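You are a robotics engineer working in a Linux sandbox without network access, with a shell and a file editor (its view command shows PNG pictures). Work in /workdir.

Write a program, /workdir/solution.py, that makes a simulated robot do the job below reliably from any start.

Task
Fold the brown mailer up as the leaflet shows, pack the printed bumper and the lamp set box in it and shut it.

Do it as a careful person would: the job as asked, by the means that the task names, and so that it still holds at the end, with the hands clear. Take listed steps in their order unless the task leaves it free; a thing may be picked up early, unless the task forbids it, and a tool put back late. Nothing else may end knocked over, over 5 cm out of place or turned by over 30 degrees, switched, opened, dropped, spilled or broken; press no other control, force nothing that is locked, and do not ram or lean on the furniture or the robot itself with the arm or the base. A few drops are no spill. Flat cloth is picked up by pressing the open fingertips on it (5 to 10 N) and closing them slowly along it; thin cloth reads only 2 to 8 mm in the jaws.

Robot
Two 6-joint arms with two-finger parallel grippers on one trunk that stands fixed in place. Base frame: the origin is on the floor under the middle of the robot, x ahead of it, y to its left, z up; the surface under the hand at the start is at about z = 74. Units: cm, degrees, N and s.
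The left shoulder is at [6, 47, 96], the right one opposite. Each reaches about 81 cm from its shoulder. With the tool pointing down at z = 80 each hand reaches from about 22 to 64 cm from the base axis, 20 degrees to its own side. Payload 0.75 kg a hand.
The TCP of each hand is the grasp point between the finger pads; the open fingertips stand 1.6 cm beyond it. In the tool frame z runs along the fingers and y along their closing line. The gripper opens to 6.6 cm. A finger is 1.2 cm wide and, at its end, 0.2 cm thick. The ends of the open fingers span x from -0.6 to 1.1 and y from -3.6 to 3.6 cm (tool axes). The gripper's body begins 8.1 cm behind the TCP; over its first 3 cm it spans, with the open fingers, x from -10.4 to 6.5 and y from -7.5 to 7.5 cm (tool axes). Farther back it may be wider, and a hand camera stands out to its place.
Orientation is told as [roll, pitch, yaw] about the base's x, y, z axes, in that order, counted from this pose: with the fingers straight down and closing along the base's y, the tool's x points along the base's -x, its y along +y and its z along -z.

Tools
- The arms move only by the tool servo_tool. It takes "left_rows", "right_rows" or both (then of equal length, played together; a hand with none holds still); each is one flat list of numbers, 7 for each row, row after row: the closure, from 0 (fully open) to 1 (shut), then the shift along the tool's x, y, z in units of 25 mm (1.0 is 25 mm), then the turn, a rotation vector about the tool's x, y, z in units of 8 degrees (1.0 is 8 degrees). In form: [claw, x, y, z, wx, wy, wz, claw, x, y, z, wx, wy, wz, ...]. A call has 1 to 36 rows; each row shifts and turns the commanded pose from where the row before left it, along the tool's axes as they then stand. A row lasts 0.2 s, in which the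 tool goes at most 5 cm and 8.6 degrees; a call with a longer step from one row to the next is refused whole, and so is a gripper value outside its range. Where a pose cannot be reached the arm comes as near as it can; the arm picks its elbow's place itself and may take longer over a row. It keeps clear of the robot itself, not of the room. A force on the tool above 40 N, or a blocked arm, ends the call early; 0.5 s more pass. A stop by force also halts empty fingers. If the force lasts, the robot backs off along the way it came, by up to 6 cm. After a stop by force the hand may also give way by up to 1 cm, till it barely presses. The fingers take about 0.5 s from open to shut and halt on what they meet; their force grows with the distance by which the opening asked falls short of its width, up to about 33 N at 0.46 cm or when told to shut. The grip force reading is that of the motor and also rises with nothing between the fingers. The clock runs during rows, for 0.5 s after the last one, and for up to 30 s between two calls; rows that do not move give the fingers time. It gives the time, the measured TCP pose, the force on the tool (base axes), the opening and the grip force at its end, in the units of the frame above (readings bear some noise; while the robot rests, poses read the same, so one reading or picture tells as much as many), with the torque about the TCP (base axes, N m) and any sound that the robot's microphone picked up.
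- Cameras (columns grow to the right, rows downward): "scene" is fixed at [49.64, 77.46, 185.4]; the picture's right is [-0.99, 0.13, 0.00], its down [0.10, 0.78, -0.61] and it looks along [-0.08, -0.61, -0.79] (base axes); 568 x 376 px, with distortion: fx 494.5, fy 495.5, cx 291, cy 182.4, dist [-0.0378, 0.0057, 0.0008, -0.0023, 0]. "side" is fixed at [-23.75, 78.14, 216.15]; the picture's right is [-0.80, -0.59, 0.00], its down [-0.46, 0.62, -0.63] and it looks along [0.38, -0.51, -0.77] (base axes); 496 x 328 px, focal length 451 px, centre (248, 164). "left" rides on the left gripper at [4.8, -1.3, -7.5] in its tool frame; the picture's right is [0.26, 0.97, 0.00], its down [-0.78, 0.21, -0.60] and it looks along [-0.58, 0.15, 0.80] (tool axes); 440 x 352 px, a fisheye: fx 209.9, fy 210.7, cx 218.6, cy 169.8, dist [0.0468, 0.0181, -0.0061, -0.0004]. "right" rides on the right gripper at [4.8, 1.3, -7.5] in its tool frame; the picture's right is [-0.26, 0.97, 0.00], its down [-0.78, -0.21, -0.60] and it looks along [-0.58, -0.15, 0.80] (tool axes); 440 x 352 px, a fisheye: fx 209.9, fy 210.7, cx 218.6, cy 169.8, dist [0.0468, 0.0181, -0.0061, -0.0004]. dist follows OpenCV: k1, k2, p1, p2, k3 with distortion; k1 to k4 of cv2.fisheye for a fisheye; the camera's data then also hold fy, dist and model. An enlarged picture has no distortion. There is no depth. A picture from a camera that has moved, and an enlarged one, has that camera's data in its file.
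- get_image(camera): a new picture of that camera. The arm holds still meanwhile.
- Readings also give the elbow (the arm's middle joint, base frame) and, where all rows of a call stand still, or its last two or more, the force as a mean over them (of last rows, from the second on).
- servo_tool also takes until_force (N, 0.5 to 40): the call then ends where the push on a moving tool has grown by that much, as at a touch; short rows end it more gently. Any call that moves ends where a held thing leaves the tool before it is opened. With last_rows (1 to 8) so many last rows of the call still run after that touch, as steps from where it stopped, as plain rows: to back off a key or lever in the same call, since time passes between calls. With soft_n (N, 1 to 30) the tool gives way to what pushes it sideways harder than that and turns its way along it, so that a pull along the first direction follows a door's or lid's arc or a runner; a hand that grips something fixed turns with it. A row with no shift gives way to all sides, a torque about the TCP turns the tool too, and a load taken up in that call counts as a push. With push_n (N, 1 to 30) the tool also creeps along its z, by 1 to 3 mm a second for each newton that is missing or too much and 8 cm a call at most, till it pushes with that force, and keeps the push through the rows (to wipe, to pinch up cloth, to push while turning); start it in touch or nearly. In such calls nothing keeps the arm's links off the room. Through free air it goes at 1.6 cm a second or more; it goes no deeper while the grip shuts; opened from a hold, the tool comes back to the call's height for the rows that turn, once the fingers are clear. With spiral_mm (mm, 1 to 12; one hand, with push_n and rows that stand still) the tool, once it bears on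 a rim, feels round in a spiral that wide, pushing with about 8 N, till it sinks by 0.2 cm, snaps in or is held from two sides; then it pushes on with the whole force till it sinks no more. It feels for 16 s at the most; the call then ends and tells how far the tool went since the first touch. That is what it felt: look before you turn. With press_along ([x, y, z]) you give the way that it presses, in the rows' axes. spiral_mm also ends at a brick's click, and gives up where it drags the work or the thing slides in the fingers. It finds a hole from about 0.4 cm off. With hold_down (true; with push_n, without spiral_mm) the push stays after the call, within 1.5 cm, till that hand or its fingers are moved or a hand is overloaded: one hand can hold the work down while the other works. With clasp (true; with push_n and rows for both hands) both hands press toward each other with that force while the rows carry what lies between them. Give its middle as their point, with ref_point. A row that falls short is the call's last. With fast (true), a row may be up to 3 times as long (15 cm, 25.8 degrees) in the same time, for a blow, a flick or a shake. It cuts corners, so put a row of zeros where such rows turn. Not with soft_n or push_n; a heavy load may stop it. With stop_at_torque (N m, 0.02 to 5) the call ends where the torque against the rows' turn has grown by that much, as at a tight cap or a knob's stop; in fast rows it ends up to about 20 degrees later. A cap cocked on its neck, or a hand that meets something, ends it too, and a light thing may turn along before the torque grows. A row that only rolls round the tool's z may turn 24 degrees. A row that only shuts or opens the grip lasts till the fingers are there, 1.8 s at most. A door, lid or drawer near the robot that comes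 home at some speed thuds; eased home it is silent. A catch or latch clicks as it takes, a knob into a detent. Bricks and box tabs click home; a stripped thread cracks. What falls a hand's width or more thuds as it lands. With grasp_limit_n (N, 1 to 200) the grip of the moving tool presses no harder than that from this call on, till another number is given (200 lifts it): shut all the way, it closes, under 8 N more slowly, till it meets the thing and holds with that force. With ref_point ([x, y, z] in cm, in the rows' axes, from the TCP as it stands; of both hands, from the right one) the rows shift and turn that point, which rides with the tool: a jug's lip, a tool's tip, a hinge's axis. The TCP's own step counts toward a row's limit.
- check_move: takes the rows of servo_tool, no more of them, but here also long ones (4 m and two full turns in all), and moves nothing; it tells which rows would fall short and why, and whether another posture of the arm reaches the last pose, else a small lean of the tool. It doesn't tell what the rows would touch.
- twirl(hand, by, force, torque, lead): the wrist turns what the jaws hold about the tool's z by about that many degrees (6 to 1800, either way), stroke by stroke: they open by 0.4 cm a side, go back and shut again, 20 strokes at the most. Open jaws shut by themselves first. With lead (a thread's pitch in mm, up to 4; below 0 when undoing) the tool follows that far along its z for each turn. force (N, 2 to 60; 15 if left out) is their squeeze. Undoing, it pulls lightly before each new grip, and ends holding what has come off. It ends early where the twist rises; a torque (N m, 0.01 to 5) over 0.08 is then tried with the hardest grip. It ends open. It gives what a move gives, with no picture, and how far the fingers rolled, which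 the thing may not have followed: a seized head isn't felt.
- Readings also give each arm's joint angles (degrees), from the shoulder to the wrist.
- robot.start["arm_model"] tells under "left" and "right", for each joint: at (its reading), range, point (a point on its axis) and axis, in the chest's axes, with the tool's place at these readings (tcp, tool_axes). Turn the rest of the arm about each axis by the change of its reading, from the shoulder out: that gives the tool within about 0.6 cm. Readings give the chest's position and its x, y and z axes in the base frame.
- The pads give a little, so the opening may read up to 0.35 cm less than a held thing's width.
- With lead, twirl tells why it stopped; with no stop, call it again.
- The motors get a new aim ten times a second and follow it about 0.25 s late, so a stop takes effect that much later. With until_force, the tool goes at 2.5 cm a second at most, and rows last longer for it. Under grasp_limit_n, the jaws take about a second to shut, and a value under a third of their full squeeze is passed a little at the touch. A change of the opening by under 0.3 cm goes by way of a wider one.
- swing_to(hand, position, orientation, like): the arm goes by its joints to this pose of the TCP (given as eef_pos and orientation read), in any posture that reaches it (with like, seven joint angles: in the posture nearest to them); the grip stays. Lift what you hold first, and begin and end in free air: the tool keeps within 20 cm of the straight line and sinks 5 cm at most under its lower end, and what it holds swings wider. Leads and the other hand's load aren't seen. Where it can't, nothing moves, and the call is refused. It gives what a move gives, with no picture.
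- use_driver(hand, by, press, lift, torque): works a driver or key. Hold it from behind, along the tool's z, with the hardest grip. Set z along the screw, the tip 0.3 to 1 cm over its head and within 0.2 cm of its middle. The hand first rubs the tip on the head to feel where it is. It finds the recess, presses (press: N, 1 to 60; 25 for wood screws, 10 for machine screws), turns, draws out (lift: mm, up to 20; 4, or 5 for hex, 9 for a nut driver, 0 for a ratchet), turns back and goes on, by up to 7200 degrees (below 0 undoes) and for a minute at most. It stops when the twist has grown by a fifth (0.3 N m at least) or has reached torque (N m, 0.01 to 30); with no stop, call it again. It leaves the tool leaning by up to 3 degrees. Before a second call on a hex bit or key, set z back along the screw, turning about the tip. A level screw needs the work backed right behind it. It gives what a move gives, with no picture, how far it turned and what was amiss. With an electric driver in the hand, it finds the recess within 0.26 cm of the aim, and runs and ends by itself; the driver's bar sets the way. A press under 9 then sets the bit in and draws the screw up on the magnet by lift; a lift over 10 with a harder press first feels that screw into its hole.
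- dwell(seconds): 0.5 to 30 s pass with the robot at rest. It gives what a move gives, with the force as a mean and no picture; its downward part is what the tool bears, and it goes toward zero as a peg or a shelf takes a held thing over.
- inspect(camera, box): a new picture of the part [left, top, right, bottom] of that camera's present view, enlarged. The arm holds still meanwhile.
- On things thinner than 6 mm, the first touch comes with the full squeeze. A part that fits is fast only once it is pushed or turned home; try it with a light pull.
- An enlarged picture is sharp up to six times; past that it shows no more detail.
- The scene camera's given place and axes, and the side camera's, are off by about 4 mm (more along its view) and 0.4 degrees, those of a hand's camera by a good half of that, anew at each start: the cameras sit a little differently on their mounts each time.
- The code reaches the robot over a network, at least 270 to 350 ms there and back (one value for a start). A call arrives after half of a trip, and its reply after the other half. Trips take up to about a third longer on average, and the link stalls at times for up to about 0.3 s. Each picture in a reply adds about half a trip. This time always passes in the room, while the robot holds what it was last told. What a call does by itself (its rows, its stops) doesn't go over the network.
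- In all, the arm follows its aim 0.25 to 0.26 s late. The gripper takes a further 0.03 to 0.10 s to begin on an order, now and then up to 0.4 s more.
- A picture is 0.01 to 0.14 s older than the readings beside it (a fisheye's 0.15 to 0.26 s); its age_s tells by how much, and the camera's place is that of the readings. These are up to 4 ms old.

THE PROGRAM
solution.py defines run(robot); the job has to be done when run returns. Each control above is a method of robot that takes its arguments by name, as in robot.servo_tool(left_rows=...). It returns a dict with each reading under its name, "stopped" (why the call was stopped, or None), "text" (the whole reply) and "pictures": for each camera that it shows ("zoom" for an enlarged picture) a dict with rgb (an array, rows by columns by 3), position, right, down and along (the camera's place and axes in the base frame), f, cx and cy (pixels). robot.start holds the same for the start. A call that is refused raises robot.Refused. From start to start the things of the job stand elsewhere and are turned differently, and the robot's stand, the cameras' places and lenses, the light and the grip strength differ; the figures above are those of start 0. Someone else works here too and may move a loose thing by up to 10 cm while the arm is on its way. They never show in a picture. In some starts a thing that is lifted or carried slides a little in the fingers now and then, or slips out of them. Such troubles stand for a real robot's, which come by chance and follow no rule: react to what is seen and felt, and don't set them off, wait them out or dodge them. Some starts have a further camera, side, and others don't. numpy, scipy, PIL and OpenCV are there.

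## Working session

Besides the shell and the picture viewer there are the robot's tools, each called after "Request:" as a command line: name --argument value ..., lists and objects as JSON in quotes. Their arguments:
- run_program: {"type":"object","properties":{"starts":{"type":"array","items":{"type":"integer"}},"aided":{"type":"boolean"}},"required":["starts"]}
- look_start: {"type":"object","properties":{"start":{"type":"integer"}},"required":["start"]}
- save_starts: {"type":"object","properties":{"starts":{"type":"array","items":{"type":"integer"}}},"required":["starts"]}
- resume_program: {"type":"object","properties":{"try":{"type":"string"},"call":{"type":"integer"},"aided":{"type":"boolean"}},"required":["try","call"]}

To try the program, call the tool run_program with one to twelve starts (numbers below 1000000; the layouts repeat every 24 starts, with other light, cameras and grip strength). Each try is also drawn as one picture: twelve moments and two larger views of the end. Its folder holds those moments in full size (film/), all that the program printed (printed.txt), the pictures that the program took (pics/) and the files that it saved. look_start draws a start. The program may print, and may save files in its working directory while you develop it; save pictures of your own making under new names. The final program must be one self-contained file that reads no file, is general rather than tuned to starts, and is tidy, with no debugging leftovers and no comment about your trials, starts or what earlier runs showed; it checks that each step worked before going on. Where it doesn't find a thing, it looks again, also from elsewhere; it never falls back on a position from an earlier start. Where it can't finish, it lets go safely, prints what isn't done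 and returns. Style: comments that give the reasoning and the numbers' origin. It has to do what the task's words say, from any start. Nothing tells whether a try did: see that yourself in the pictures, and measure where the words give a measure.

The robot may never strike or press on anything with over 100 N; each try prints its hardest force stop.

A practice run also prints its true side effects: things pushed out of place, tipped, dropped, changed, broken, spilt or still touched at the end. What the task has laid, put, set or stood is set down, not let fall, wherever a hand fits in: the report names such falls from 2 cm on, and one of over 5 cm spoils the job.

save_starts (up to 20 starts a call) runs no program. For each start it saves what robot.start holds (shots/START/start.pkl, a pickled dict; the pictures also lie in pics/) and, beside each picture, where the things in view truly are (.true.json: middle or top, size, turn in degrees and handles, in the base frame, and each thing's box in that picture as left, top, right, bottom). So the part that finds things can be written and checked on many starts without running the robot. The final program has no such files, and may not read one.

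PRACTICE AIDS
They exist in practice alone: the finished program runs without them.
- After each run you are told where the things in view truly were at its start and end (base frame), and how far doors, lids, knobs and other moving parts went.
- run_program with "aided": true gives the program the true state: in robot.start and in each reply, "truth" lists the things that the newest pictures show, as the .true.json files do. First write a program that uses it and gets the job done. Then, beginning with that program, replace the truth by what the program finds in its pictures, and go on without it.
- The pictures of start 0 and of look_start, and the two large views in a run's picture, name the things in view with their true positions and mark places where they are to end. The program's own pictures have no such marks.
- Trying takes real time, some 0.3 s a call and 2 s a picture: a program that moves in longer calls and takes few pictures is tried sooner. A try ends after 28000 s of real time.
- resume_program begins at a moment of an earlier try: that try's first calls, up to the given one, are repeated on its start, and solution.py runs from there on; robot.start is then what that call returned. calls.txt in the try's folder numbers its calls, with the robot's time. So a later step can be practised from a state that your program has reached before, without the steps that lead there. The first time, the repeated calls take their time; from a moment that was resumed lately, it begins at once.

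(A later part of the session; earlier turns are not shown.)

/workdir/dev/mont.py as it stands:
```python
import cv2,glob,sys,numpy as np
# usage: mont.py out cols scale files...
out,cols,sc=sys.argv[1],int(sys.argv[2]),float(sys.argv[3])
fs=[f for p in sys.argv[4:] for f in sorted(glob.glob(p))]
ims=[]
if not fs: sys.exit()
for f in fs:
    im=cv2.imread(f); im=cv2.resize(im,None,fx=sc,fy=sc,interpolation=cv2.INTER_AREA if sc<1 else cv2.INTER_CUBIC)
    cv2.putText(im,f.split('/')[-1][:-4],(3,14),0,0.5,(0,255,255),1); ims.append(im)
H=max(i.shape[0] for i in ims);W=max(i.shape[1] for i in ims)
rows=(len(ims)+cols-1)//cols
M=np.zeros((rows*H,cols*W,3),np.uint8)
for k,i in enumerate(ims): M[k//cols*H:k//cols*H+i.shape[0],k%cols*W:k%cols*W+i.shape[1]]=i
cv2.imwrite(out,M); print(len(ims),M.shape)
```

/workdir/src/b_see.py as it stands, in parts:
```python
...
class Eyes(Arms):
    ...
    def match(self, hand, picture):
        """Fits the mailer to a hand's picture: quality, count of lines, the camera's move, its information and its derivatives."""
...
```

```bash
cd /workdir && cat src/e_job.py && cat dev/bot.py && cat dev/t_spot2.py && cat dev/t_spot.py
```

```text
# ------------------------------------------------------------------------------------------------------------- the job

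class Job(Packer):
    def prepare(self):
        self.find_blank()
        # Both hands reach the mailer best from x = 36 to 40; it is not pushed farther than it lay, toward the leaflet.
        self.place = float(np.clip(self.world([4, 0, 0])[0] - 5.5, 36, 40))
        # Twice, since the mailer may at first cover a parking place or sweep over it, and may push a thing as it slides.
        for _ in range(2):
            for item in (BUMPER, LAMP):
                if abs(wrap(self.heading)) < 45 and not any(self.on_card(PARKING[item] + [0, y, 0], 2) for y in (-5, 0, 5)):
                    self.clear_away(item)
            self.find_again()
            self.drag(self.place)
        self.survey()

    def raise_walls(self):
        self.wall(FRONT, self.place)
        self.drag(36)
        self.wall(BACK, 36)

    def fold_ears(self):
        # The front wall is held leaning a little outward, so that its ears' tips stay clear of the slots in the base.
        self.grab('right', 2.5, 35, 40.5, -1.5)
        self.ear('left', FRONT)
        self.ear('left', BACK)
        self.ungrab('right')
        self.inspect_side('left')
        self.grab('left', 2.5, 35, 40.5, -1.5)
        self.ear('right', FRONT)
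        self.ear('right', BACK)

    def roll_sides(self):
        self.nudge('right')
        self.side_wall('right')
        self.ungrab('left')
        self.inspect_side('left')
        # With one side rolled the tray's weight lies off centre; it is held near its middle so that it does not tip.
        self.grab('right', 1, 42, 40.5, 0)
        self.side_wall('left')
        self.tray = True

    def fold_lid(self):
        # The wings come first, while the lid's own crease is still stiff and holds it upright.
        self.wing('left')
        self.over('left', -90, OPEN)
        self.ungrab('right')
        self.inspect_tray(*SIDE)
        self.grab('left', 2, 8, 37, 3)
        self.wing('right')
        self.tuck('right')
        self.over('right', -90, OPEN)
        self.ungrab('left')

    def pack_both(self):
        self.pack(LAMP)
        self.pack(BUMPER)

    def close(self):
        for early in (0, 6, 8, 5):
            self.square_tray()
            self.hold_rim('right')
            self.shut('left', early)
            caught = self.is_shut('left')
            if not caught:
                self.reopen('left')
            self.relax('right')
            self.go('right', [P(0, 12, 9, 0, 45, 90)])
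            self.over('right', -90, OPEN)
            if caught:
                break
        else:
            raise Unfinished('the tuck flap does not go in')
        level = self.press_home('left')
        # A lid that is not held would creep open within seconds.
        self.wait(6)
        if not (self.is_shut('left') and level):
            raise Unfinished('the lid does not stay shut')

    def let_go(self):
        for hand in SIDE:
            self.restart(hand)
            if self.width(hand) < 1.2:
                self.step(hand, [(0, 0, 3)] * 3)
            self.withdraw(hand)


def run(robot):
    job = Job(robot)
    steps = [('lay the mailer ready', job.prepare),
             ('fold the front and back walls up', job.raise_walls),
             ('fold the ears in', job.fold_ears),
             ('raise and roll the side walls', job.roll_sides),
             ('fold the wings and the tuck flap', job.fold_lid),
             ('pack the lamp set box and the bumper', job.pack_both),
             ('shut the lid', job.close)]
    for i, (_, step) in enumerate(steps):
        try:
            step()
        except (Unfinished, robot.Refused) as trouble:
            print(f'Stopped: {trouble}. Not done: ' + '; '.join(name for name, _ in steps[i:]) + '.')
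            job.let_go()
            return
    print('The mailer is folded, packed and shut.')
class Bot(Dev,Job):
    def lag(s,h):
        return np.array([0,1.5,.45]) if s.mock else super().lag(h)
    def width(s,h): return s.mw if s.mock else super().width(h)
    mw=.5; mi={BUMPER:([23,23,75],26),LAMP:([36.4,-25.1,75],-59)}
    def park(s,it,*a): super().park(it,*a); s.mi[it]=([52,23*SIDE[HAND_FOR[it]],75],90)
    def lift_edge(s,*a):
        r=super().lift_edge(*a); s.L('   edge dy',round(r,2)); return 0 if s.mock else r
    def match(s,h,picture):
        return (.8,50) if s.mock else super().match(h,picture)
    def look(s,h,picture):
        if s.mock:
            s.robot.r['truth'][0].update(centre=[*s.origin[:2],74.1],yaw=s.heading-90); s.take(s.robot.r); return True
        import pickle; pickle.dump((h,picture,{k:v for k,v in s.reply.items() if k not in('pictures','truth')},s.dump(),s.true),open(f'look{s.n:03d}{h[0]}.pkl','wb'))
        ok=super().look(h,picture); m,q,n,v=View.seen; f=lambda v,n=1:','.join(f'{x:.{n}f}' for x in v)
        s.L(f"{s.n} look {h[0]} {'ok' if ok else 'BAD'} q{q:.2f} n{n} m{f(m[:3])} r{f(np.degrees(m[3:]))}"+(f" |box {f(s.local(s.true[0])[:2])} {wrap(s.true[1]-s.heading):.1f}" if s.true else ''))
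        im=v.cam['rgb'][:,:,::-1].copy(); Ln=s.lines
        for p,c in zip(v.project(Ln[:,:3]),Ln[:,9]): cv2.circle(im,(int(p[0]*4+.5),int(p[1]*4+.5)),5,(255,0,0) if c else (0,0,255),-1,cv2.LINE_AA,2)
        cv2.imwrite(f'l{s.n:03d}{h[0]}.jpg',im)
        return ok
    gauge=None
    def dump(s): return {k:getattr(s,k) for k in('origin','heading','error','doubt','lying','standing','tray','goal','sent','slack','ang','place') if hasattr(s,k)}
    def load(s,blob):
        import pickle,base64
        for k,v in pickle.loads(base64.b64decode(blob)).items(): setattr(s,k,v)
        if s.mock:
            for h in SIDE: p,R=s.sent[h]; s.robot.r[h+'_eef_pos']=p-R@TIP; s.robot.r[h+'_orientation']=Rot.from_matrix(R@DOWN).as_euler('xyz',degrees=True)
        s.shown=dict(s.ang)
    def in_sight(s,v): r=super().in_sight(v); s.lines=placed(r,s.origin,s.heading); return r
    def save(s,name):
        import pickle; s.L('MARK',name,s.n); pickle.dump(s.dump(),open(name+'.pkl','wb'))
    def fake(s,**k):
        if s.mock: s.ang.update(k)
    def find_item(s,it):
        r=super().find_item(it); t=s.items.get(it)
        s.L(s.n,'found',it,np.round(r[0][:2],1),round(r[1]),t and (t['centre'],t['yaw'])); return r
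    def lift_item(s,it,*a):
        s.mw=SIZE[it][1]-.15; r=super().lift_item(it,*a); s.L(s.n,'lifted',it,r,s.width(HAND_FOR[it])); return r
    def withdraw(s,h): s.mw=.5; super().withdraw(h)
    def press(s,h,n): super().press(h,n); s.status('pressed',[h])
    def is_shut(s,h):
        r=super().is_shut(h); s.L(s.n,'is_shut',r); s.state(); return r or s.mock
    def packed(s,it):
        r=super().packed(it); s.L(s.n,'packed',it,r); s.where(); return r
    def refresh(s,*h,**k):
        r=super().refresh(*h,**k)
        if not r: s.L(s.n,'REFRESH FAILED')
        return r
    def wall(s,*e): super().wall(*e); s.state()
    def ear(s,h,e): super().ear(h,e); s.fake(**{h[0].upper()+NAME[e][0]+'e':100})
    def side_wall(s,h): s.state(); super().side_wall(h); s.state(); s.fake(**{h[0].upper()+k:90 for k in'oti'})
    def wing(s,h): super().wing(h); s.fake(**{h[0].upper()+'w':100})
    def tuck(s,h): super().tuck(h); s.fake(lid=-35,tuck=58); s.state()
    def close(s): s.fake(lid=0,tuck=0,Lw=0,Rw=0,B=0); super().close()
    def where(s):
        for n,t in s.items.items():
            if n in('printed bumper','lamp set box'): s.L('   ITEM',n,s.local(t['centre']).round(1),round(wrap(t['yaw']-s.heading)),t['tilt'])
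    def shot(s,h,pose=None):
        import pickle
        if pose is not None: s.go(h,[pose],20,80)
        if s.mock: return
        picture=s.call('get_image',camera=h)['pictures'][h]
        pickle.dump((h,picture,{k:v for k,v in s.reply.items() if k not in('pictures','truth')},s.dump(),s.true),open(f'look{s.n:03d}.pkl','wb'))
        cv2.imwrite(f's{s.n:03d}.jpg',picture['rgb'][:,:,::-1])
_reg=View.register
def reg_(v,*a):
    r=_reg(v,*a); View.seen=r[0],r[2],r[3],v; return r
View.register=reg_
_spot=View.spot
def spot_(v,it,c,reach):
    if type(BOT.robot).__name__=='M':
        if reach<10: return .9,BOT.origin,90.
        if reach<20: return .9,np.array(c),BOT.la
        c,a=BOT.mi[it]; BOT.la=a; return .9,np.array(c,float),a
    r=_spot(v,it,c,reach); t=BOT.items.get(it)
    BOT.L(BOT.n,'spot',it[:7],f'r{reach} {r[0]:.2f}',t and ((r[1]-t['centre'])[:2].round(1),round(wrap(2*(r[2]-t['yaw']))/2)))
    if reach<20: cv2.imwrite(f's{BOT.n:03d}.jpg',v.cam['rgb'][:,:,::-1])
    return r
View.spot=spot_
STAGES=['prepare','raise_walls','fold_ears','roll_sides','fold_lid','pack_both','close']
def stages(b,names):
    global BOT; BOT=b
    try:
        for n in names:
            if n=='raise_walls': b.fake(F=85,B=85) if 0 else 0
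            getattr(b,n)(); b.state(); b.save(n); b.L('   clock',b.reply['clock'])
        b.zoom('scene',(0,0,5),14); b.state(); b.where(); b.L('DONE')
    except Unfinished as e: b.L('UNFINISHED',e); b.state(); b.zoom('scene',(0,0,5),14); b.let_go()
import glob,json,re,sys
from PIL import Image
def lib(d):
    g={}; exec(open(d+'/a_core.py').read()+open(d+'/b_see.py').read(),g); return g
N,O=lib('src'),lib('old/067'); np=N['np']
for run in sorted(glob.glob('runs/067_start*')):
    m=[l for l in open(run+'/log.txt') if 'found lamp' in l][0]
    tr=eval(m[m.index('(['):]); out=run[9:]
    for f in sorted(glob.glob(run+'/pics/*.json')):
        c=json.load(open(f))
        if 'zoom' in f or 'left' in f or 'true' in f: continue
        c['rgb']=np.array(Image.open(f[:-4]+'png').convert('RGB'))
        if 'right' in f[-11:]:
            if np.hypot(*(np.array(c['position'][:2])-tr[0][:2]))>9 or c['position'][2]<88: continue
            a=(tr[0],14)
        elif int(f.split('/')[-1][:3])>14: continue
        else: a=([42,0],55)
        out+='\n   '+f.split('/')[-1][:9]
        for g in(O,N):
            sc,p,h=g['View'](c).spot(g['LAMP'],*a); d=np.linalg.norm(p[:2]-tr[0][:2])
            out+=f" |{sc:.2f} "+(f"{d:3.1f} {g['wrap'](2*(h-tr[1]))/2:3.0f}" if d<6 else '  WRONG')
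    print(out)
import pickle,json,glob,time,sys
exec(open('src/a_core.py').read()+open('src/b_see.py').read())
for n in range(0,40):
    st=pickle.load(open(f'shots/{n}/start.pkl','rb'))
    o=f'{n:2d}'
    for it in(BUMPER,LAMP):
      tr=[t for f in glob.glob(f'shots/{n}/pics/*.true.json') for t in json.load(open(f))['things'] if t['name']==it][0]
      for c in('scene','side','left' if it==BUMPER else 'right'):
        t=time.time(); v=View(st['pictures'][c]); sc,p,h=v.spot(it,[40,0],55)
        d=np.linalg.norm(p[:2]-tr['centre'][:2])
        o+=f" |{sc:.2f} "+(f"{d:3.1f} {wrap(2*(h-tr['yaw']))/2:3.0f}" if d<6 else '  WRONG')
      o+=' |'
    print(o)
```

```bash
cd /workdir && grep -h "spot" runs/07[0-5]_*/log.txt | head -150
```

```text
26 spot printed r55 0.62 (array([-1.6, -1.5]), 4)
28 spot printed r14 0.90 (array([ 0.2, -0.1]), 0)
30 spot printed r14 0.89 (array([ 0.2, -0.1]), 0)
40 spot printed r55 0.84 (array([-0.2,  0.1]), 0)
41 spot lamp se r55 0.58 (array([-0.7,  0.2]), -88)
43 spot lamp se r55 0.34 (array([-16.6,  76.8]), 86)
43 spot lamp se r55 0.16 (array([-13.9,  86.8]), 60)
45 spot lamp se r55 0.49 (array([0.9, 0.1]), 4)
47 spot lamp se r55 0.59 (array([-1.5,  0.2]), -2)
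47 spot lamp se r55 0.28 (array([ 0.4, -1.5]), 0)
49 spot lamp se r55 0.91 (array([1. , 0.3]), 2)
378 spot lamp se r55 0.36 (array([-0.1, 89. ]), 12)
380 spot lamp se r55 0.55 (array([-1.4,  0.2]), -6)
380 spot lamp se r55 0.16 (array([-13.9,  87. ]), 60)
382 spot lamp se r55 0.46 (array([0.5, 0.2]), 2)
384 spot lamp se r55 0.59 (array([-1.5,  0.2]), -2)
384 spot lamp se r55 0.18 (array([-13.7,  88.6]), -36)
386 spot lamp se r55 0.89 (array([0.5, 0.4]), 2)
388 spot lamp se r14 0.92 (array([0.5, 0.2]), 0)
403 spot lamp se r9 0.83 (array([0.6, 1.1]), -1)
407 spot printed r55 0.55 (array([ 2.8, -0.4]), 4)
409 spot printed r55 0.83 (array([-0.8,  0.4]), 0)
409 spot printed r55 0.85 (array([ 0.4, -0.7]), 0)
411 spot printed r14 0.88 (array([0.4, 0.1]), 0)
413 spot printed r14 0.90 (array([0.5, 0.1]), 0)
428 spot printed r9 0.69 (array([ 0.4, -0.5]), 1)
9 spot printed r55 0.83 (array([-0.2, -0.1]), -1)
11 spot printed r14 0.86 (array([ 0.2, -0.2]), 1)
20 spot printed r55 0.88 (array([ 0.2, -0.6]), -1)
21 spot lamp se r55 0.32 (array([-0.4,  2. ]), 81)
23 spot lamp se r55 0.83 (array([-0.2, -0.2]), -1)
23 spot lamp se r55 0.43 (array([ 0.3, -1.3]), 13)
25 spot lamp se r14 0.80 (array([-0.3, -0. ]), -1)
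35 spot lamp se r55 0.58 (array([-0.2,  0. ]), -5)
37 spot lamp se r55 0.66 (array([-0.1, -0.1]), -7)
37 spot lamp se r55 0.47 (array([ 0.2, -1. ]), 9)
55 spot printed r55 0.38 (array([-1.3, -1.5]), -47)
57 spot printed r55 0.16 (array([ -1.5, -47.7]), 3)
57 spot printed r55 0.85 (array([ 0. , -0.6]), -1)
58 spot lamp se r55 0.16 (array([ 3. , 16.8]), 9)
60 spot lamp se r55 0.69 (array([-0.,  0.]), -7)
60 spot lamp se r55 0.56 (array([ 0.1, -1.3]), 5)
378 spot lamp se r55 0.89 (array([-0. , -0.1]), 1)
380 spot lamp se r14 0.76 (array([-0. , -0.1]), -1)
390 spot lamp se r55 0.75 (array([ 0., -0.]), -2)
392 spot lamp se r14 0.78 (array([ 0. , -0.2]), 0)
407 spot lamp se r9 0.86 (array([0.2, 0.5]), 0)
411 spot printed r55 0.86 (array([ 0.2, -0.5]), 1)
413 spot printed r14 0.88 (array([ 0.2, -0.9]), -1)
427 spot printed r9 0.69 (array([ 0. , -1.2]), 0)
40 spot printed r55 0.72 (array([-0.8,  0.6]), -1)
41 spot lamp se r55 0.10 (array([-5.8, 15.5]), 40)
43 spot lamp se r55 0.59 (array([ 0.9, -0.5]), 0)
43 spot lamp se r55 0.72 (array([-0.2, -0.1]), 2)
358 spot lamp se r55 0.88 (array([-0.1,  0.1]), 2)
360 spot lamp se r14 0.80 (array([-0.1, -0.2]), 0)
375 spot lamp se r9 0.87 (array([0.1, 1.1]), -1)
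379 spot printed r55 0.32 (array([ -1.2, -42.8]), -17)
381 spot printed r55 0.37 (array([ 1.1, -1.8]), -1)
381 spot printed r55 0.78 (array([-0.1, -0.2]), 1)
383 spot printed r14 0.88 (array([-0.2, -0.2]), 1)
398 spot printed r9 0.90 (array([-0.3, -0.8]), -1)
9 spot printed r55 0.85 (array([-0.3, -0.9]), 0)
10 spot lamp se r55 0.89 (array([ 0.7, -0.3]), 0)
12 spot lamp se r14 0.71 (array([ 0.9, -0. ]), 0)
23 spot lamp se r55 0.59 (array([ 1.2, -0.3]), -4)
25 spot lamp se r55 0.59 (array([1.7, 0.1]), 8)
25 spot lamp se r55 0.47 (array([ 0.1, -0.2]), 4)
27 spot lamp se r55 0.73 (array([ 0.7, -0.5]), -4)
38 spot printed r55 0.44 (array([ 1.5, -2. ]), -6)
40 spot printed r55 0.77 (array([1.1, 0.5]), 0)
40 spot printed r55 0.43 (array([-4.1,  3.1]), -6)
41 spot lamp se r55 0.04 (array([1.2, 1.1]), -26)
43 spot lamp se r55 0.65 (array([1.6, 0.5]), 6)
43 spot lamp se r55 0.27 (array([ 0.4, -0.2]), 16)
354 spot lamp se r55 0.89 (array([0.1, 0.5]), 2)
356 spot lamp se r14 0.74 (array([0.4, 0.3]), -2)
371 spot lamp se r9 0.84 (array([0.2, 0.9]), 0)
375 spot printed r55 0.30 (array([  3.5, -44.1]), -48)
377 spot printed r55 0.77 (array([1.1, 0.5]), 0)
377 spot printed r55 0.62 (array([-0.5, -0.1]), 0)
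379 spot printed r14 0.90 (array([-0.1, -0.1]), 0)
381 spot printed r14 0.88 (array([-0.3, -0.1]), 0)
394 spot printed r9 0.70 (array([-0.1, -0.9]), -1)
9 spot printed r55 0.38 (array([-1.4,  4.5]), -28)
11 spot printed r55 0.15 (array([-13.2, -54.6]), -60)
11 spot printed r55 0.85 (array([-0.5,  0.4]), 0)
13 spot printed r14 0.88 (array([-0.2,  0.2]), 0)
22 spot printed r55 0.87 (array([-0.2, -0.1]), 1)
23 spot lamp se r55 0.62 (array([0.2, 0.5]), 3)
25 spot lamp se r14 0.84 (array([0.1, 0.4]), 1)
36 spot lamp se r55 0.51 (array([0. , 0.3]), -2)
38 spot lamp se r55 0.71 (array([-0.1, -0.6]), -6)
38 spot lamp se r55 0.57 (array([-0.4,  0.1]), 4)
49 spot printed r55 0.13 (array([ -1.6, -46.8]), 23)
51 spot printed r55 0.65 (array([-0.3,  1.1]), -1)
51 spot printed r55 0.86 (array([-0.3,  0.2]), 1)
52 spot lamp se r55 0.16 (array([-0. , 14.6]), -22)
54 spot lamp se r55 0.75 (array([-0.1, -0.5]), -4)
54 spot lamp se r55 0.60 (array([-0.4,  0.1]), 4)
369 spot lamp se r55 0.86 (array([-0.3,  0.6]), 0)
371 spot lamp se r14 0.80 (array([-0.2,  0.4]), -2)
386 spot lamp se r9 0.86 (array([-0.2,  1.1]), 0)
390 spot printed r55 0.74 (array([-0.3,  0.2]), -1)
392 spot printed r14 0.86 (array([-0.4, -0. ]), -1)
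406 spot printed r9 0.70 (array([-0.2, -0.6]), 0)
9 spot printed r55 0.24 (array([5.9, 3.3]), 18)
11 spot printed r55 0.41 (array([-20.7,  28.4]), 40)
11 spot printed r55 0.71 (array([-1.,  0.]), 0)
13 spot printed r14 0.89 (array([0.7, 0.4]), 0)
15 spot printed r14 0.88 (array([0.7, 0.4]), 0)
25 spot printed r55 0.87 (array([0.4, 0. ]), 0)
43 spot printed r55 0.00 (array([-12. ,  28.8]), 40)
45 spot printed r55 0.42 (array([-23.8,  32.2]), -20)
45 spot printed r55 0.84 (array([-0.7, -0.1]), 2)
46 spot lamp se r55 0.22 (array([16.8, 36. ]), 87)
48 spot lamp se r55 0.80 (array([ 0.1, -0.2]), -1)
48 spot lamp se r55 0.77 (array([-0.6, -0.1]), -3)
367 spot lamp se r55 0.25 (array([-12.1,  87.8]), -59)
369 spot lamp se r55 0.81 (array([ 0.1, -0.2]), -1)
369 spot lamp se r55 0.77 (array([-0.6, -0.1]), -3)
371 spot lamp se r14 0.92 (array([ 0.2, -0.2]), -1)
386 spot lamp se r9 0.86 (array([0.2, 1.1]), -2)
390 spot printed r55 0.78 (array([ 0.2, -0.2]), 0)
392 spot printed r14 0.87 (array([ 0.2, -0.2]), 0)
406 spot printed r9 0.71 (array([ 0.5, -1. ]), 5)
9 spot printed r55 0.70 (array([ 0.6, -0.3]), -1)
11 spot printed r14 0.87 (array([ 0.4, -0.2]), -1)
21 spot printed r55 0.87 (array([ 0.3, -0.6]), 0)
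40 spot printed r55 0.05 (array([-2.7, -0.2]), 70)
42 spot printed r55 0.23 (array([  1.9, -57.6]), -38)
42 spot printed r55 0.83 (array([-0.2, -0.7]), 0)
43 spot lamp se r55 0.20 (array([ 3.8, 21.8]), -42)
45 spot lamp se r55 0.77 (array([-1. , -0.4]), 4)
45 spot lamp se r55 0.64 (array([-0. , -1.3]), 4)
360 spot lamp se r55 0.46 (array([-9. , 81.7]), -44)
362 spot lamp se r55 0.77 (array([-1. , -0.4]), 4)
362 spot lamp se r55 0.64 (array([-0. , -1.3]), 4)
364 spot lamp se r14 0.94 (array([0.5, 0.4]), 0)
366 spot lamp se r14 0.94 (array([0.5, 0.4]), 0)
381 spot lamp se r9 0.81 (array([0.5, 1.2]), 0)
385 spot printed r55 0.87 (array([ 0.4, -0.3]), 0)
387 spot printed r14 0.86 (array([ 0.3, -0.4]), 0)
401 spot printed r9 0.89 (array([ 0.2, -0.9]), -2)
9 spot printed r55 0.45 (array([-3.6,  1.4]), 3)
11 spot printed r55 0.84 (array([ 0.2, -0.6]), -1)
11 spot printed r55 0.74 (array([ 0.1, -0.3]), 1)
13 spot printed r14 0.89 (array([-0.4, -0.2]), 1)
15 spot printed r14 0.89 (array([-0.2, -0.3]), 1)
25 spot printed r55 0.88 (array([-0.2, -0.4]), 1)
```

```bash
cd /workdir && cat > dev/spotstat.py <<'E'
import glob,re,sys,collections,numpy as np
D=collections.defaultdict(list)
for f in sorted(glob.glob('runs/0*/log.txt')):
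    if int(f[5:8])<int(sys.argv[1]): continue
    for l in open(f):
        m=re.match(r'(\d+) spot (\w+)(?: se)? r(\d+) (\S+) \(array\(\[\s*(\S+?)\s*,\s*(\S+?)\s*\]\), (\S+)\)',l)
        if m:
            e=np.hypot(float(m[5]),float(m[6])); D[m[2],m[3],'true' if e<3 else 'mid' if e<7 else 'false'].append((float(m[4]),f[5:-8],m[1],round(e,1)))
for k in sorted(D):
    v=sorted(D[k]); s=[x[0] for x in v]
    print(k,len(v),np.percentile(s,[0,5,25,50,75,95,100]).round(2), v[:3] if k[2]=='true' else v[-4:])
E
python3 dev/spotstat.py 68; grep -E "spot|found" runs/075_start55/log.txt
```

```text
('lamp', '14', 'true') 95 [0.54 0.71 0.78 0.82 0.91 0.94 0.94] [(0.54, '071_start30', '20', np.float64(1.0)), (0.66, '069_start6', '12', np.float64(0.9)), (0.69, '069_start7', '348', np.float64(0.0))]
('lamp', '55', 'false') 129 [0.   0.01 0.16 0.25 0.34 0.47 0.5 ] [(0.48, '069_start22', '30', np.float64(89.5)), (0.48, '069_start22', '347', np.float64(89.5)), (0.5, '068_start15', '382', np.float64(86.9)), (0.5, '068_start15', '386', np.float64(86.9))]
('lamp', '55', 'mid') 14 [0.02 0.02 0.09 0.17 0.24 0.32 0.4 ] [(0.24, '075_start69', '36', np.float64(3.3)), (0.26, '068_start17', '356', np.float64(3.1)), (0.28, '070_start46', '26', np.float64(3.4)), (0.4, '068_start3', '50', np.float64(3.2))]
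('lamp', '55', 'true') 426 [0.04 0.18 0.48 0.6  0.75 0.89 0.92] [(0.04, '070_start30', '41', np.float64(1.6)), (0.06, '072_start30', '40', np.float64(1.4)), (0.07, '068_start17', '358', np.float64(2.2))]
('lamp', '9', 'false') 3 [0. 0. 0. 0. 0. 0. 0.] [(0.0, '069_start8', '402', np.float64(28.4)), (0.0, '069_start8', '404', np.float64(28.4)), (0.0, '069_start8', '406', np.float64(28.4))]
('lamp', '9', 'true') 51 [0.8  0.81 0.84 0.85 0.86 0.9  0.91] [(0.8, '071_start46', '365', np.float64(1.0)), (0.8, '072_start45', '394', np.float64(0.8)), (0.81, '068_start20', '364', np.float64(0.9))]
('printed', '14', 'true') 132 [0.46 0.85 0.87 0.88 0.89 0.9  0.91] [(0.46, '075_start28', '419', np.float64(1.2)), (0.55, '075_start28', '428', np.float64(1.4)), (0.71, '075_start28', '430', np.float64(1.3))]
('printed', '55', 'false') 69 [0.   0.   0.15 0.25 0.31 0.42 0.42] [(0.42, '069_start5', '11', np.float64(34.9)), (0.42, '069_start5', '31', np.float64(34.9)), (0.42, '070_start33', '45', np.float64(40.0)), (0.42, '071_start33', '45', np.float64(40.2))]
('printed', '55', 'mid') 36 [0.   0.06 0.17 0.26 0.41 0.54 0.67] [(0.45, '074_start40', '9', np.float64(5.1)), (0.5, '075_start54', '36', np.float64(3.7)), (0.64, '075_start24', '430', np.float64(3.4)), (0.67, '075_start28', '417', np.float64(3.0))]
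('printed', '55', 'true') 322 [0.01 0.34 0.69 0.8  0.85 0.88 0.89] [(0.01, '072_start46', '39', np.float64(2.4)), (0.03, '072_start38', '40', np.float64(2.2)), (0.05, '069_start5', '29', np.float64(2.7))]
('printed', '9', 'false') 3 [0.29 0.29 0.3  0.3  0.3  0.3  0.3 ] [(0.29, '075_start28', '445', np.float64(30.9)), (0.3, '075_start28', '441', np.float64(31.5)), (0.3, '075_start28', '443', np.float64(31.3))]
('printed', '9', 'true') 51 [0.62 0.68 0.7  0.74 0.89 0.9  0.9 ] [(0.62, '069_start5', '382', np.float64(2.2)), (0.68, '069_start6', '405', np.float64(0.7)), (0.68, '071_start46', '385', np.float64(0.9))]
9 spot printed r55 0.35 (array([ 0.4, -0.8]), 0)
11 spot printed r55 0.20 (array([ 2.8, -0.2]), 8)
11 spot printed r55 0.78 (array([ 0.2, -0.8]), 0)
11 found printed bumper [50.6 32.6] 136 ([50.4, 33.4, 74.8], 136.0)
12 spot lamp se r55 0.92 (array([-0.6, -0.2]), 0)
12 found lamp set box [ 34.9 -34.6] 150 ([35.5, -34.4, 74.9], -30.0)
23 spot printed r55 0.61 (array([-1.7,  1.6]), 0)
25 spot printed r55 0.52 (array([1.2, 2.4]), 2)
25 spot printed r55 0.78 (array([ 0.2, -0.8]), 0)
25 found printed bumper [50.6 32.6] 136 ([50.4, 33.4, 74.8], 136.0)
26 spot lamp se r55 0.82 (array([-0.4,  0. ]), -4)
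26 found lamp set box [ 35.1 -34.4] 146 ([35.5, -34.4, 74.9], -30.0)
362 spot lamp se r55 0.32 (array([-9.5, 87.8]), -66)
364 spot lamp se r55 0.18 (array([ 4.1, 77.3]), 36)
364 spot lamp se r55 0.48 (array([ 0.6, -0.4]), 16)
366 spot lamp se r55 0.60 (array([-0.3,  0.2]), -4)
368 spot lamp se r55 0.19 (array([ 4.3, 77.3]), 38)
368 spot lamp se r55 0.50 (array([ 0.7, -0.3]), 16)
370 spot lamp se r55 0.46 (array([0.1, 0.3]), -4)
372 spot lamp se r55 0.19 (array([ 4.4, 77.3]), 34)
372 spot lamp se r55 0.50 (array([ 0.7, -0.3]), 16)
374 spot lamp se r55 0.58 (array([-0. ,  0.6]), 10)
376 spot lamp se r55 0.18 (array([ 4.3, 77.3]), 36)
376 spot lamp se r55 0.50 (array([ 0.6, -0.4]), 16)
378 spot lamp se r55 0.26 (array([-9.8, 88.5]), -74)
380 spot lamp se r55 0.17 (array([ 4.3, 77.3]), 36)
380 spot lamp se r55 0.50 (array([ 0.6, -0.4]), 16)
UNFINISHED the lamp set box was not found
```

```bash
cd /workdir && grep -nE "spot|found|lifted|packed|ITEM|STATE|MARK|is_shut|stop" runs/075_start28/log.txt | tail -60 | cut -c1-200; ls runs/075_start28 | head -80
```

```text
409:   STOP 384 stopped in row 1 (left hand): the force on the tool changed by as much as was asked; the commanded pose now lies on the row's line, as far along as the tool got []
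413:   STATE B82 F91 Lbe90 Lfe90 Li97 Lo90 Lt82 Lw93 Rbe90 Rfe90 Ri96 Ro90 Rt83 Rw101 lid-29 tuck51 (array([37.5, -0.9, 74.1]), 2.0, 0)
414:MARK fold_lid 386
419:390 spot lamp se r55 0.32 (array([-15.8,  83. ]), 39)
420:392 spot lamp se r55 0.66 (array([-0.7,  0.4]), -1)
421:392 spot lamp se r55 0.22 (array([-15.1,  85.8]), 41)
422:392 found lamp set box [ 37.  -29.2] 46 ([37.7, -29.6, 74.9], 47.0)
424:394 spot lamp se r14 0.92 (array([0.3, 0. ]), -1)
426:396 spot lamp se r14 0.93 (array([0.1, 0. ]), -1)
432:401 lifted lamp set box ((0.0, 0, 0), np.float64(-0.16615685484121911)) 4.01
441:410 packed:3 |r -2.8,-10.8,14.3 e0.2,0.2,0.3 F12,14,0 w6.61 |box -0.2,0.1 1
442:411 spot lamp se r9 0.85 (array([0.4, 0.6]), 0)
443:411 packed lamp set box True
444:   ITEM printed bumper [-14.1  28.7   0.8] -155 0
445:   ITEM lamp set box [ 2.  -2.6  1.2] 87 0
449:415 spot printed r55 0.31 (array([ 19. , -32.9]), 74)
450:417 spot printed r55 0.47 (array([1.2, 1.3]), -2)
451:417 spot printed r55 0.67 (array([2.3, 2. ]), 0)
452:417 found printed bumper [25.3 29.3] 26 ([23.0, 27.3, 74.8], -154.0)
454:419 spot printed r14 0.46 (array([1.2, 0.3]), 0)
455:419 lifted printed bumper None 6.63
460:424 spot printed r55 0.31 (array([ 19.1, -33.7]), 74)
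461:426 spot printed r55 0.47 (array([1.4, 1.4]), 0)
462:426 spot printed r55 0.67 (array([1.2, 1.5]), 0)
463:426 found printed bumper [24.2 28.8] 26 ([23.0, 27.3, 74.8], -154.0)
465:428 spot printed r14 0.55 (array([1.3, 0.4]), 0)
467:430 spot printed r14 0.71 (array([1.2, 0.4]), 0)
473:435 lifted printed bumper ((-2.8, 0, 0), np.float64(0.018723854066863055)) 2.3
478:440 packed:3 |l -3.0,10.8,13.7 e0.0,-0.2,-0.3 F14,-17,-1 w6.61 |box -0.3,0.2 1
479:441 spot printed r9 0.30 (array([-10.6, -29.7]), 12)
480:442 packed:3 |l -2.9,15.7,14.0 e0.1,-0.3,0.0 F12,-12,-2 w6.61 |box -0.3,0.2 1
481:443 spot printed r9 0.30 (array([-10.6, -29.5]), 12)
482:444 packed:3 |l -2.0,6.0,13.7 e-0.0,-0.0,-0.3 F-11,18,-1 w6.61 |box -0.3,0.2 1
483:445 spot printed r9 0.29 (array([-10.6, -29. ]), 12)
484:445 packed printed bumper False
485:   ITEM printed bumper [15.5 24.6  0.9] 87 0
486:   ITEM lamp set box [ 1.9 -2.6  1.2] 87 0
490:449 spot printed r55 0.88 (array([ 0.4, -0.5]), 0)
491:449 found printed bumper [53.2 23.4] 88 ([52.8, 23.9, 74.9], 88.0)
493:451 spot printed r14 0.88 (array([ 0.4, -0.6]), 0)
499:456 lifted printed bumper ((2.8, 0, 0), np.float64(0.054546470538724634)) 2.28
507:464 packed:3 |l -3.1,10.9,14.0 e-0.1,-0.1,0.0 F12,-16,-1 w6.54 |box -0.6,0.2 0
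508:465 spot printed r9 0.89 (array([ 0.2, -0.9]), 0)
509:465 packed printed bumper True
510:   ITEM printed bumper [-2.3  0.2  1.1] 88 0
511:   ITEM lamp set box [ 1.7 -2.6  1.2] 86 0
512:   STATE B82 F91 Lbe90 Lfe90 Li97 Lo90 Lt82 Lw93 Rbe90 Rfe90 Ri96 Ro90 Rt83 Rw101 lid-29 tuck51 (array([37.3, -0.8, 74.1]), 2.0, 0)
513:MARK pack_both 465
538:490 is_shut:2 |l 0.1,19.9,13.1 e0.1,-0.1,0.1 F12,-10,-2 w6.62 |box 0.1,0.7 0
539:491 is_shut True
540:   STATE B91 F83 Lbe90 Lfe90 Li96 Lo90 Lt83 Lw93 Rbe91 Rfe90 Ri96 Ro90 Rt83 Rw100 lid91 tuck88 (array([37.7, -0.3, 74.1]), 2.0, 0)
541:   STOP 492 stopped in row 1 (right hand): the force on the tool changed by as much as was asked; the commanded pose now lies on the row's line, as far along as the tool got []
549:501 is_shut:2 |l -0.0,19.9,13.1 e-0.0,-0.1,0.1 F13,-10,-3 w6.61 |box 0.1,0.6 0
550:502 is_shut True
551:   STATE B91 F83 Lbe90 Lfe90 Li96 Lo90 Lt83 Lw93 Rbe90 Rfe90 Ri96 Ro90 Rt83 Rw100 lid91 tuck88 (array([37.7, -0.4, 74.1]), 2.0, 0)
552:   STATE B91 F83 Lbe90 Lfe90 Li96 Lo90 Lt83 Lw93 Rbe90 Rfe90 Ri96 Ro90 Rt83 Rw100 lid91 tuck88 (array([37.7, -0.4, 74.1]), 2.0, 0)
553:MARK close 502
556:   STATE B91 F83 Lbe90 Lfe90 Li96 Lo90 Lt83 Lw93 Rbe90 Rfe90 Ri96 Ro90 Rt83 Rw100 lid91 tuck88 (array([37.7, -0.4, 74.1]), 2.0, 0)
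557:   ITEM printed bumper [-1.5  0.5  1.1] 88 0
558:   ITEM lamp set box [ 2.4 -2.2  1.2] 86 0
calls.txt
close.pkl
film
film.png
fold_ears.pkl
fold_lid.pkl
l008l.jpg
l008r.jpg
l011l.jpg
l011r.jpg
l018l.jpg
l018r.jpg
l025l.jpg
l025r.jpg
l032l.jpg
l032r.jpg
l034l.jpg
l034r.jpg
l041l.jpg
l041r.jpg
l048l.jpg
l048r.jpg
l055l.jpg
l055r.jpg
l062l.jpg
l062r.jpg
l069l.jpg
l069r.jpg
l072l.jpg
l072r.jpg
l075l.jpg
l075r.jpg
l078l.jpg
l078r.jpg
l081l.jpg
l081r.jpg
l084l.jpg
l084r.jpg
l087l.jpg
l087r.jpg
l090l.jpg
l090r.jpg
l093l.jpg
l093r.jpg
l098l.jpg
l109l.jpg
l124l.jpg
l124r.jpg
l131l.jpg
l131r.jpg
l135l.jpg
l147l.jpg
l162l.jpg
l162r.jpg
l170l.jpg
l180l.jpg
l193l.jpg
l201r.jpg
l211r.jpg
l226r.jpg
l279l.jpg
l287l.jpg
l337l.jpg
l352l.jpg
l352r.jpg
l360r.jpg
l370r.jpg
l389l.jpg
l389r.jpg
l403l.jpg
l414l.jpg
l414r.jpg
l423l.jpg
l423r.jpg
l448l.jpg
l448r.jpg
l458r.jpg
l468l.jpg
l468r.jpg
log.txt
```

```bash
cd /workdir && ls runs/075_start28/film runs/075_start28/pics | tail -50; python3 dev/mont.py /tmp/m.png 3 1.0 runs/075_start28/s419.jpg runs/075_start28/s428.jpg runs/075_start28/s430.jpg
```

```text
465_left.json
465_left.png
466_scene.json
466_scene.png
467_side.json
467_side.png
469_left.json
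469_left.png
472_left.json
472_left.png
473_right.json
473_right.png
474_left.json
474_left.png
475_scene.json
475_scene.png
476_side.json
476_side.png
478_left.json
478_left.png
480_left.json
480_left.png
491_left.json
491_left.png
493_left.json
493_left.png
495_left.json
495_left.png
497_left.json
497_left.png
498_right.json
498_right.png
499_left.json
499_left.png
501_left.json
501_left.png
509_right.json
509_right.png
516_left.json
516_left.png
518_left.json
518_left.png
519_right.json
519_right.png
543_left.json
543_left.png
555_left.json
555_left.png
556_zoom.json
556_zoom.png
3 (352, 1320, 3)
```

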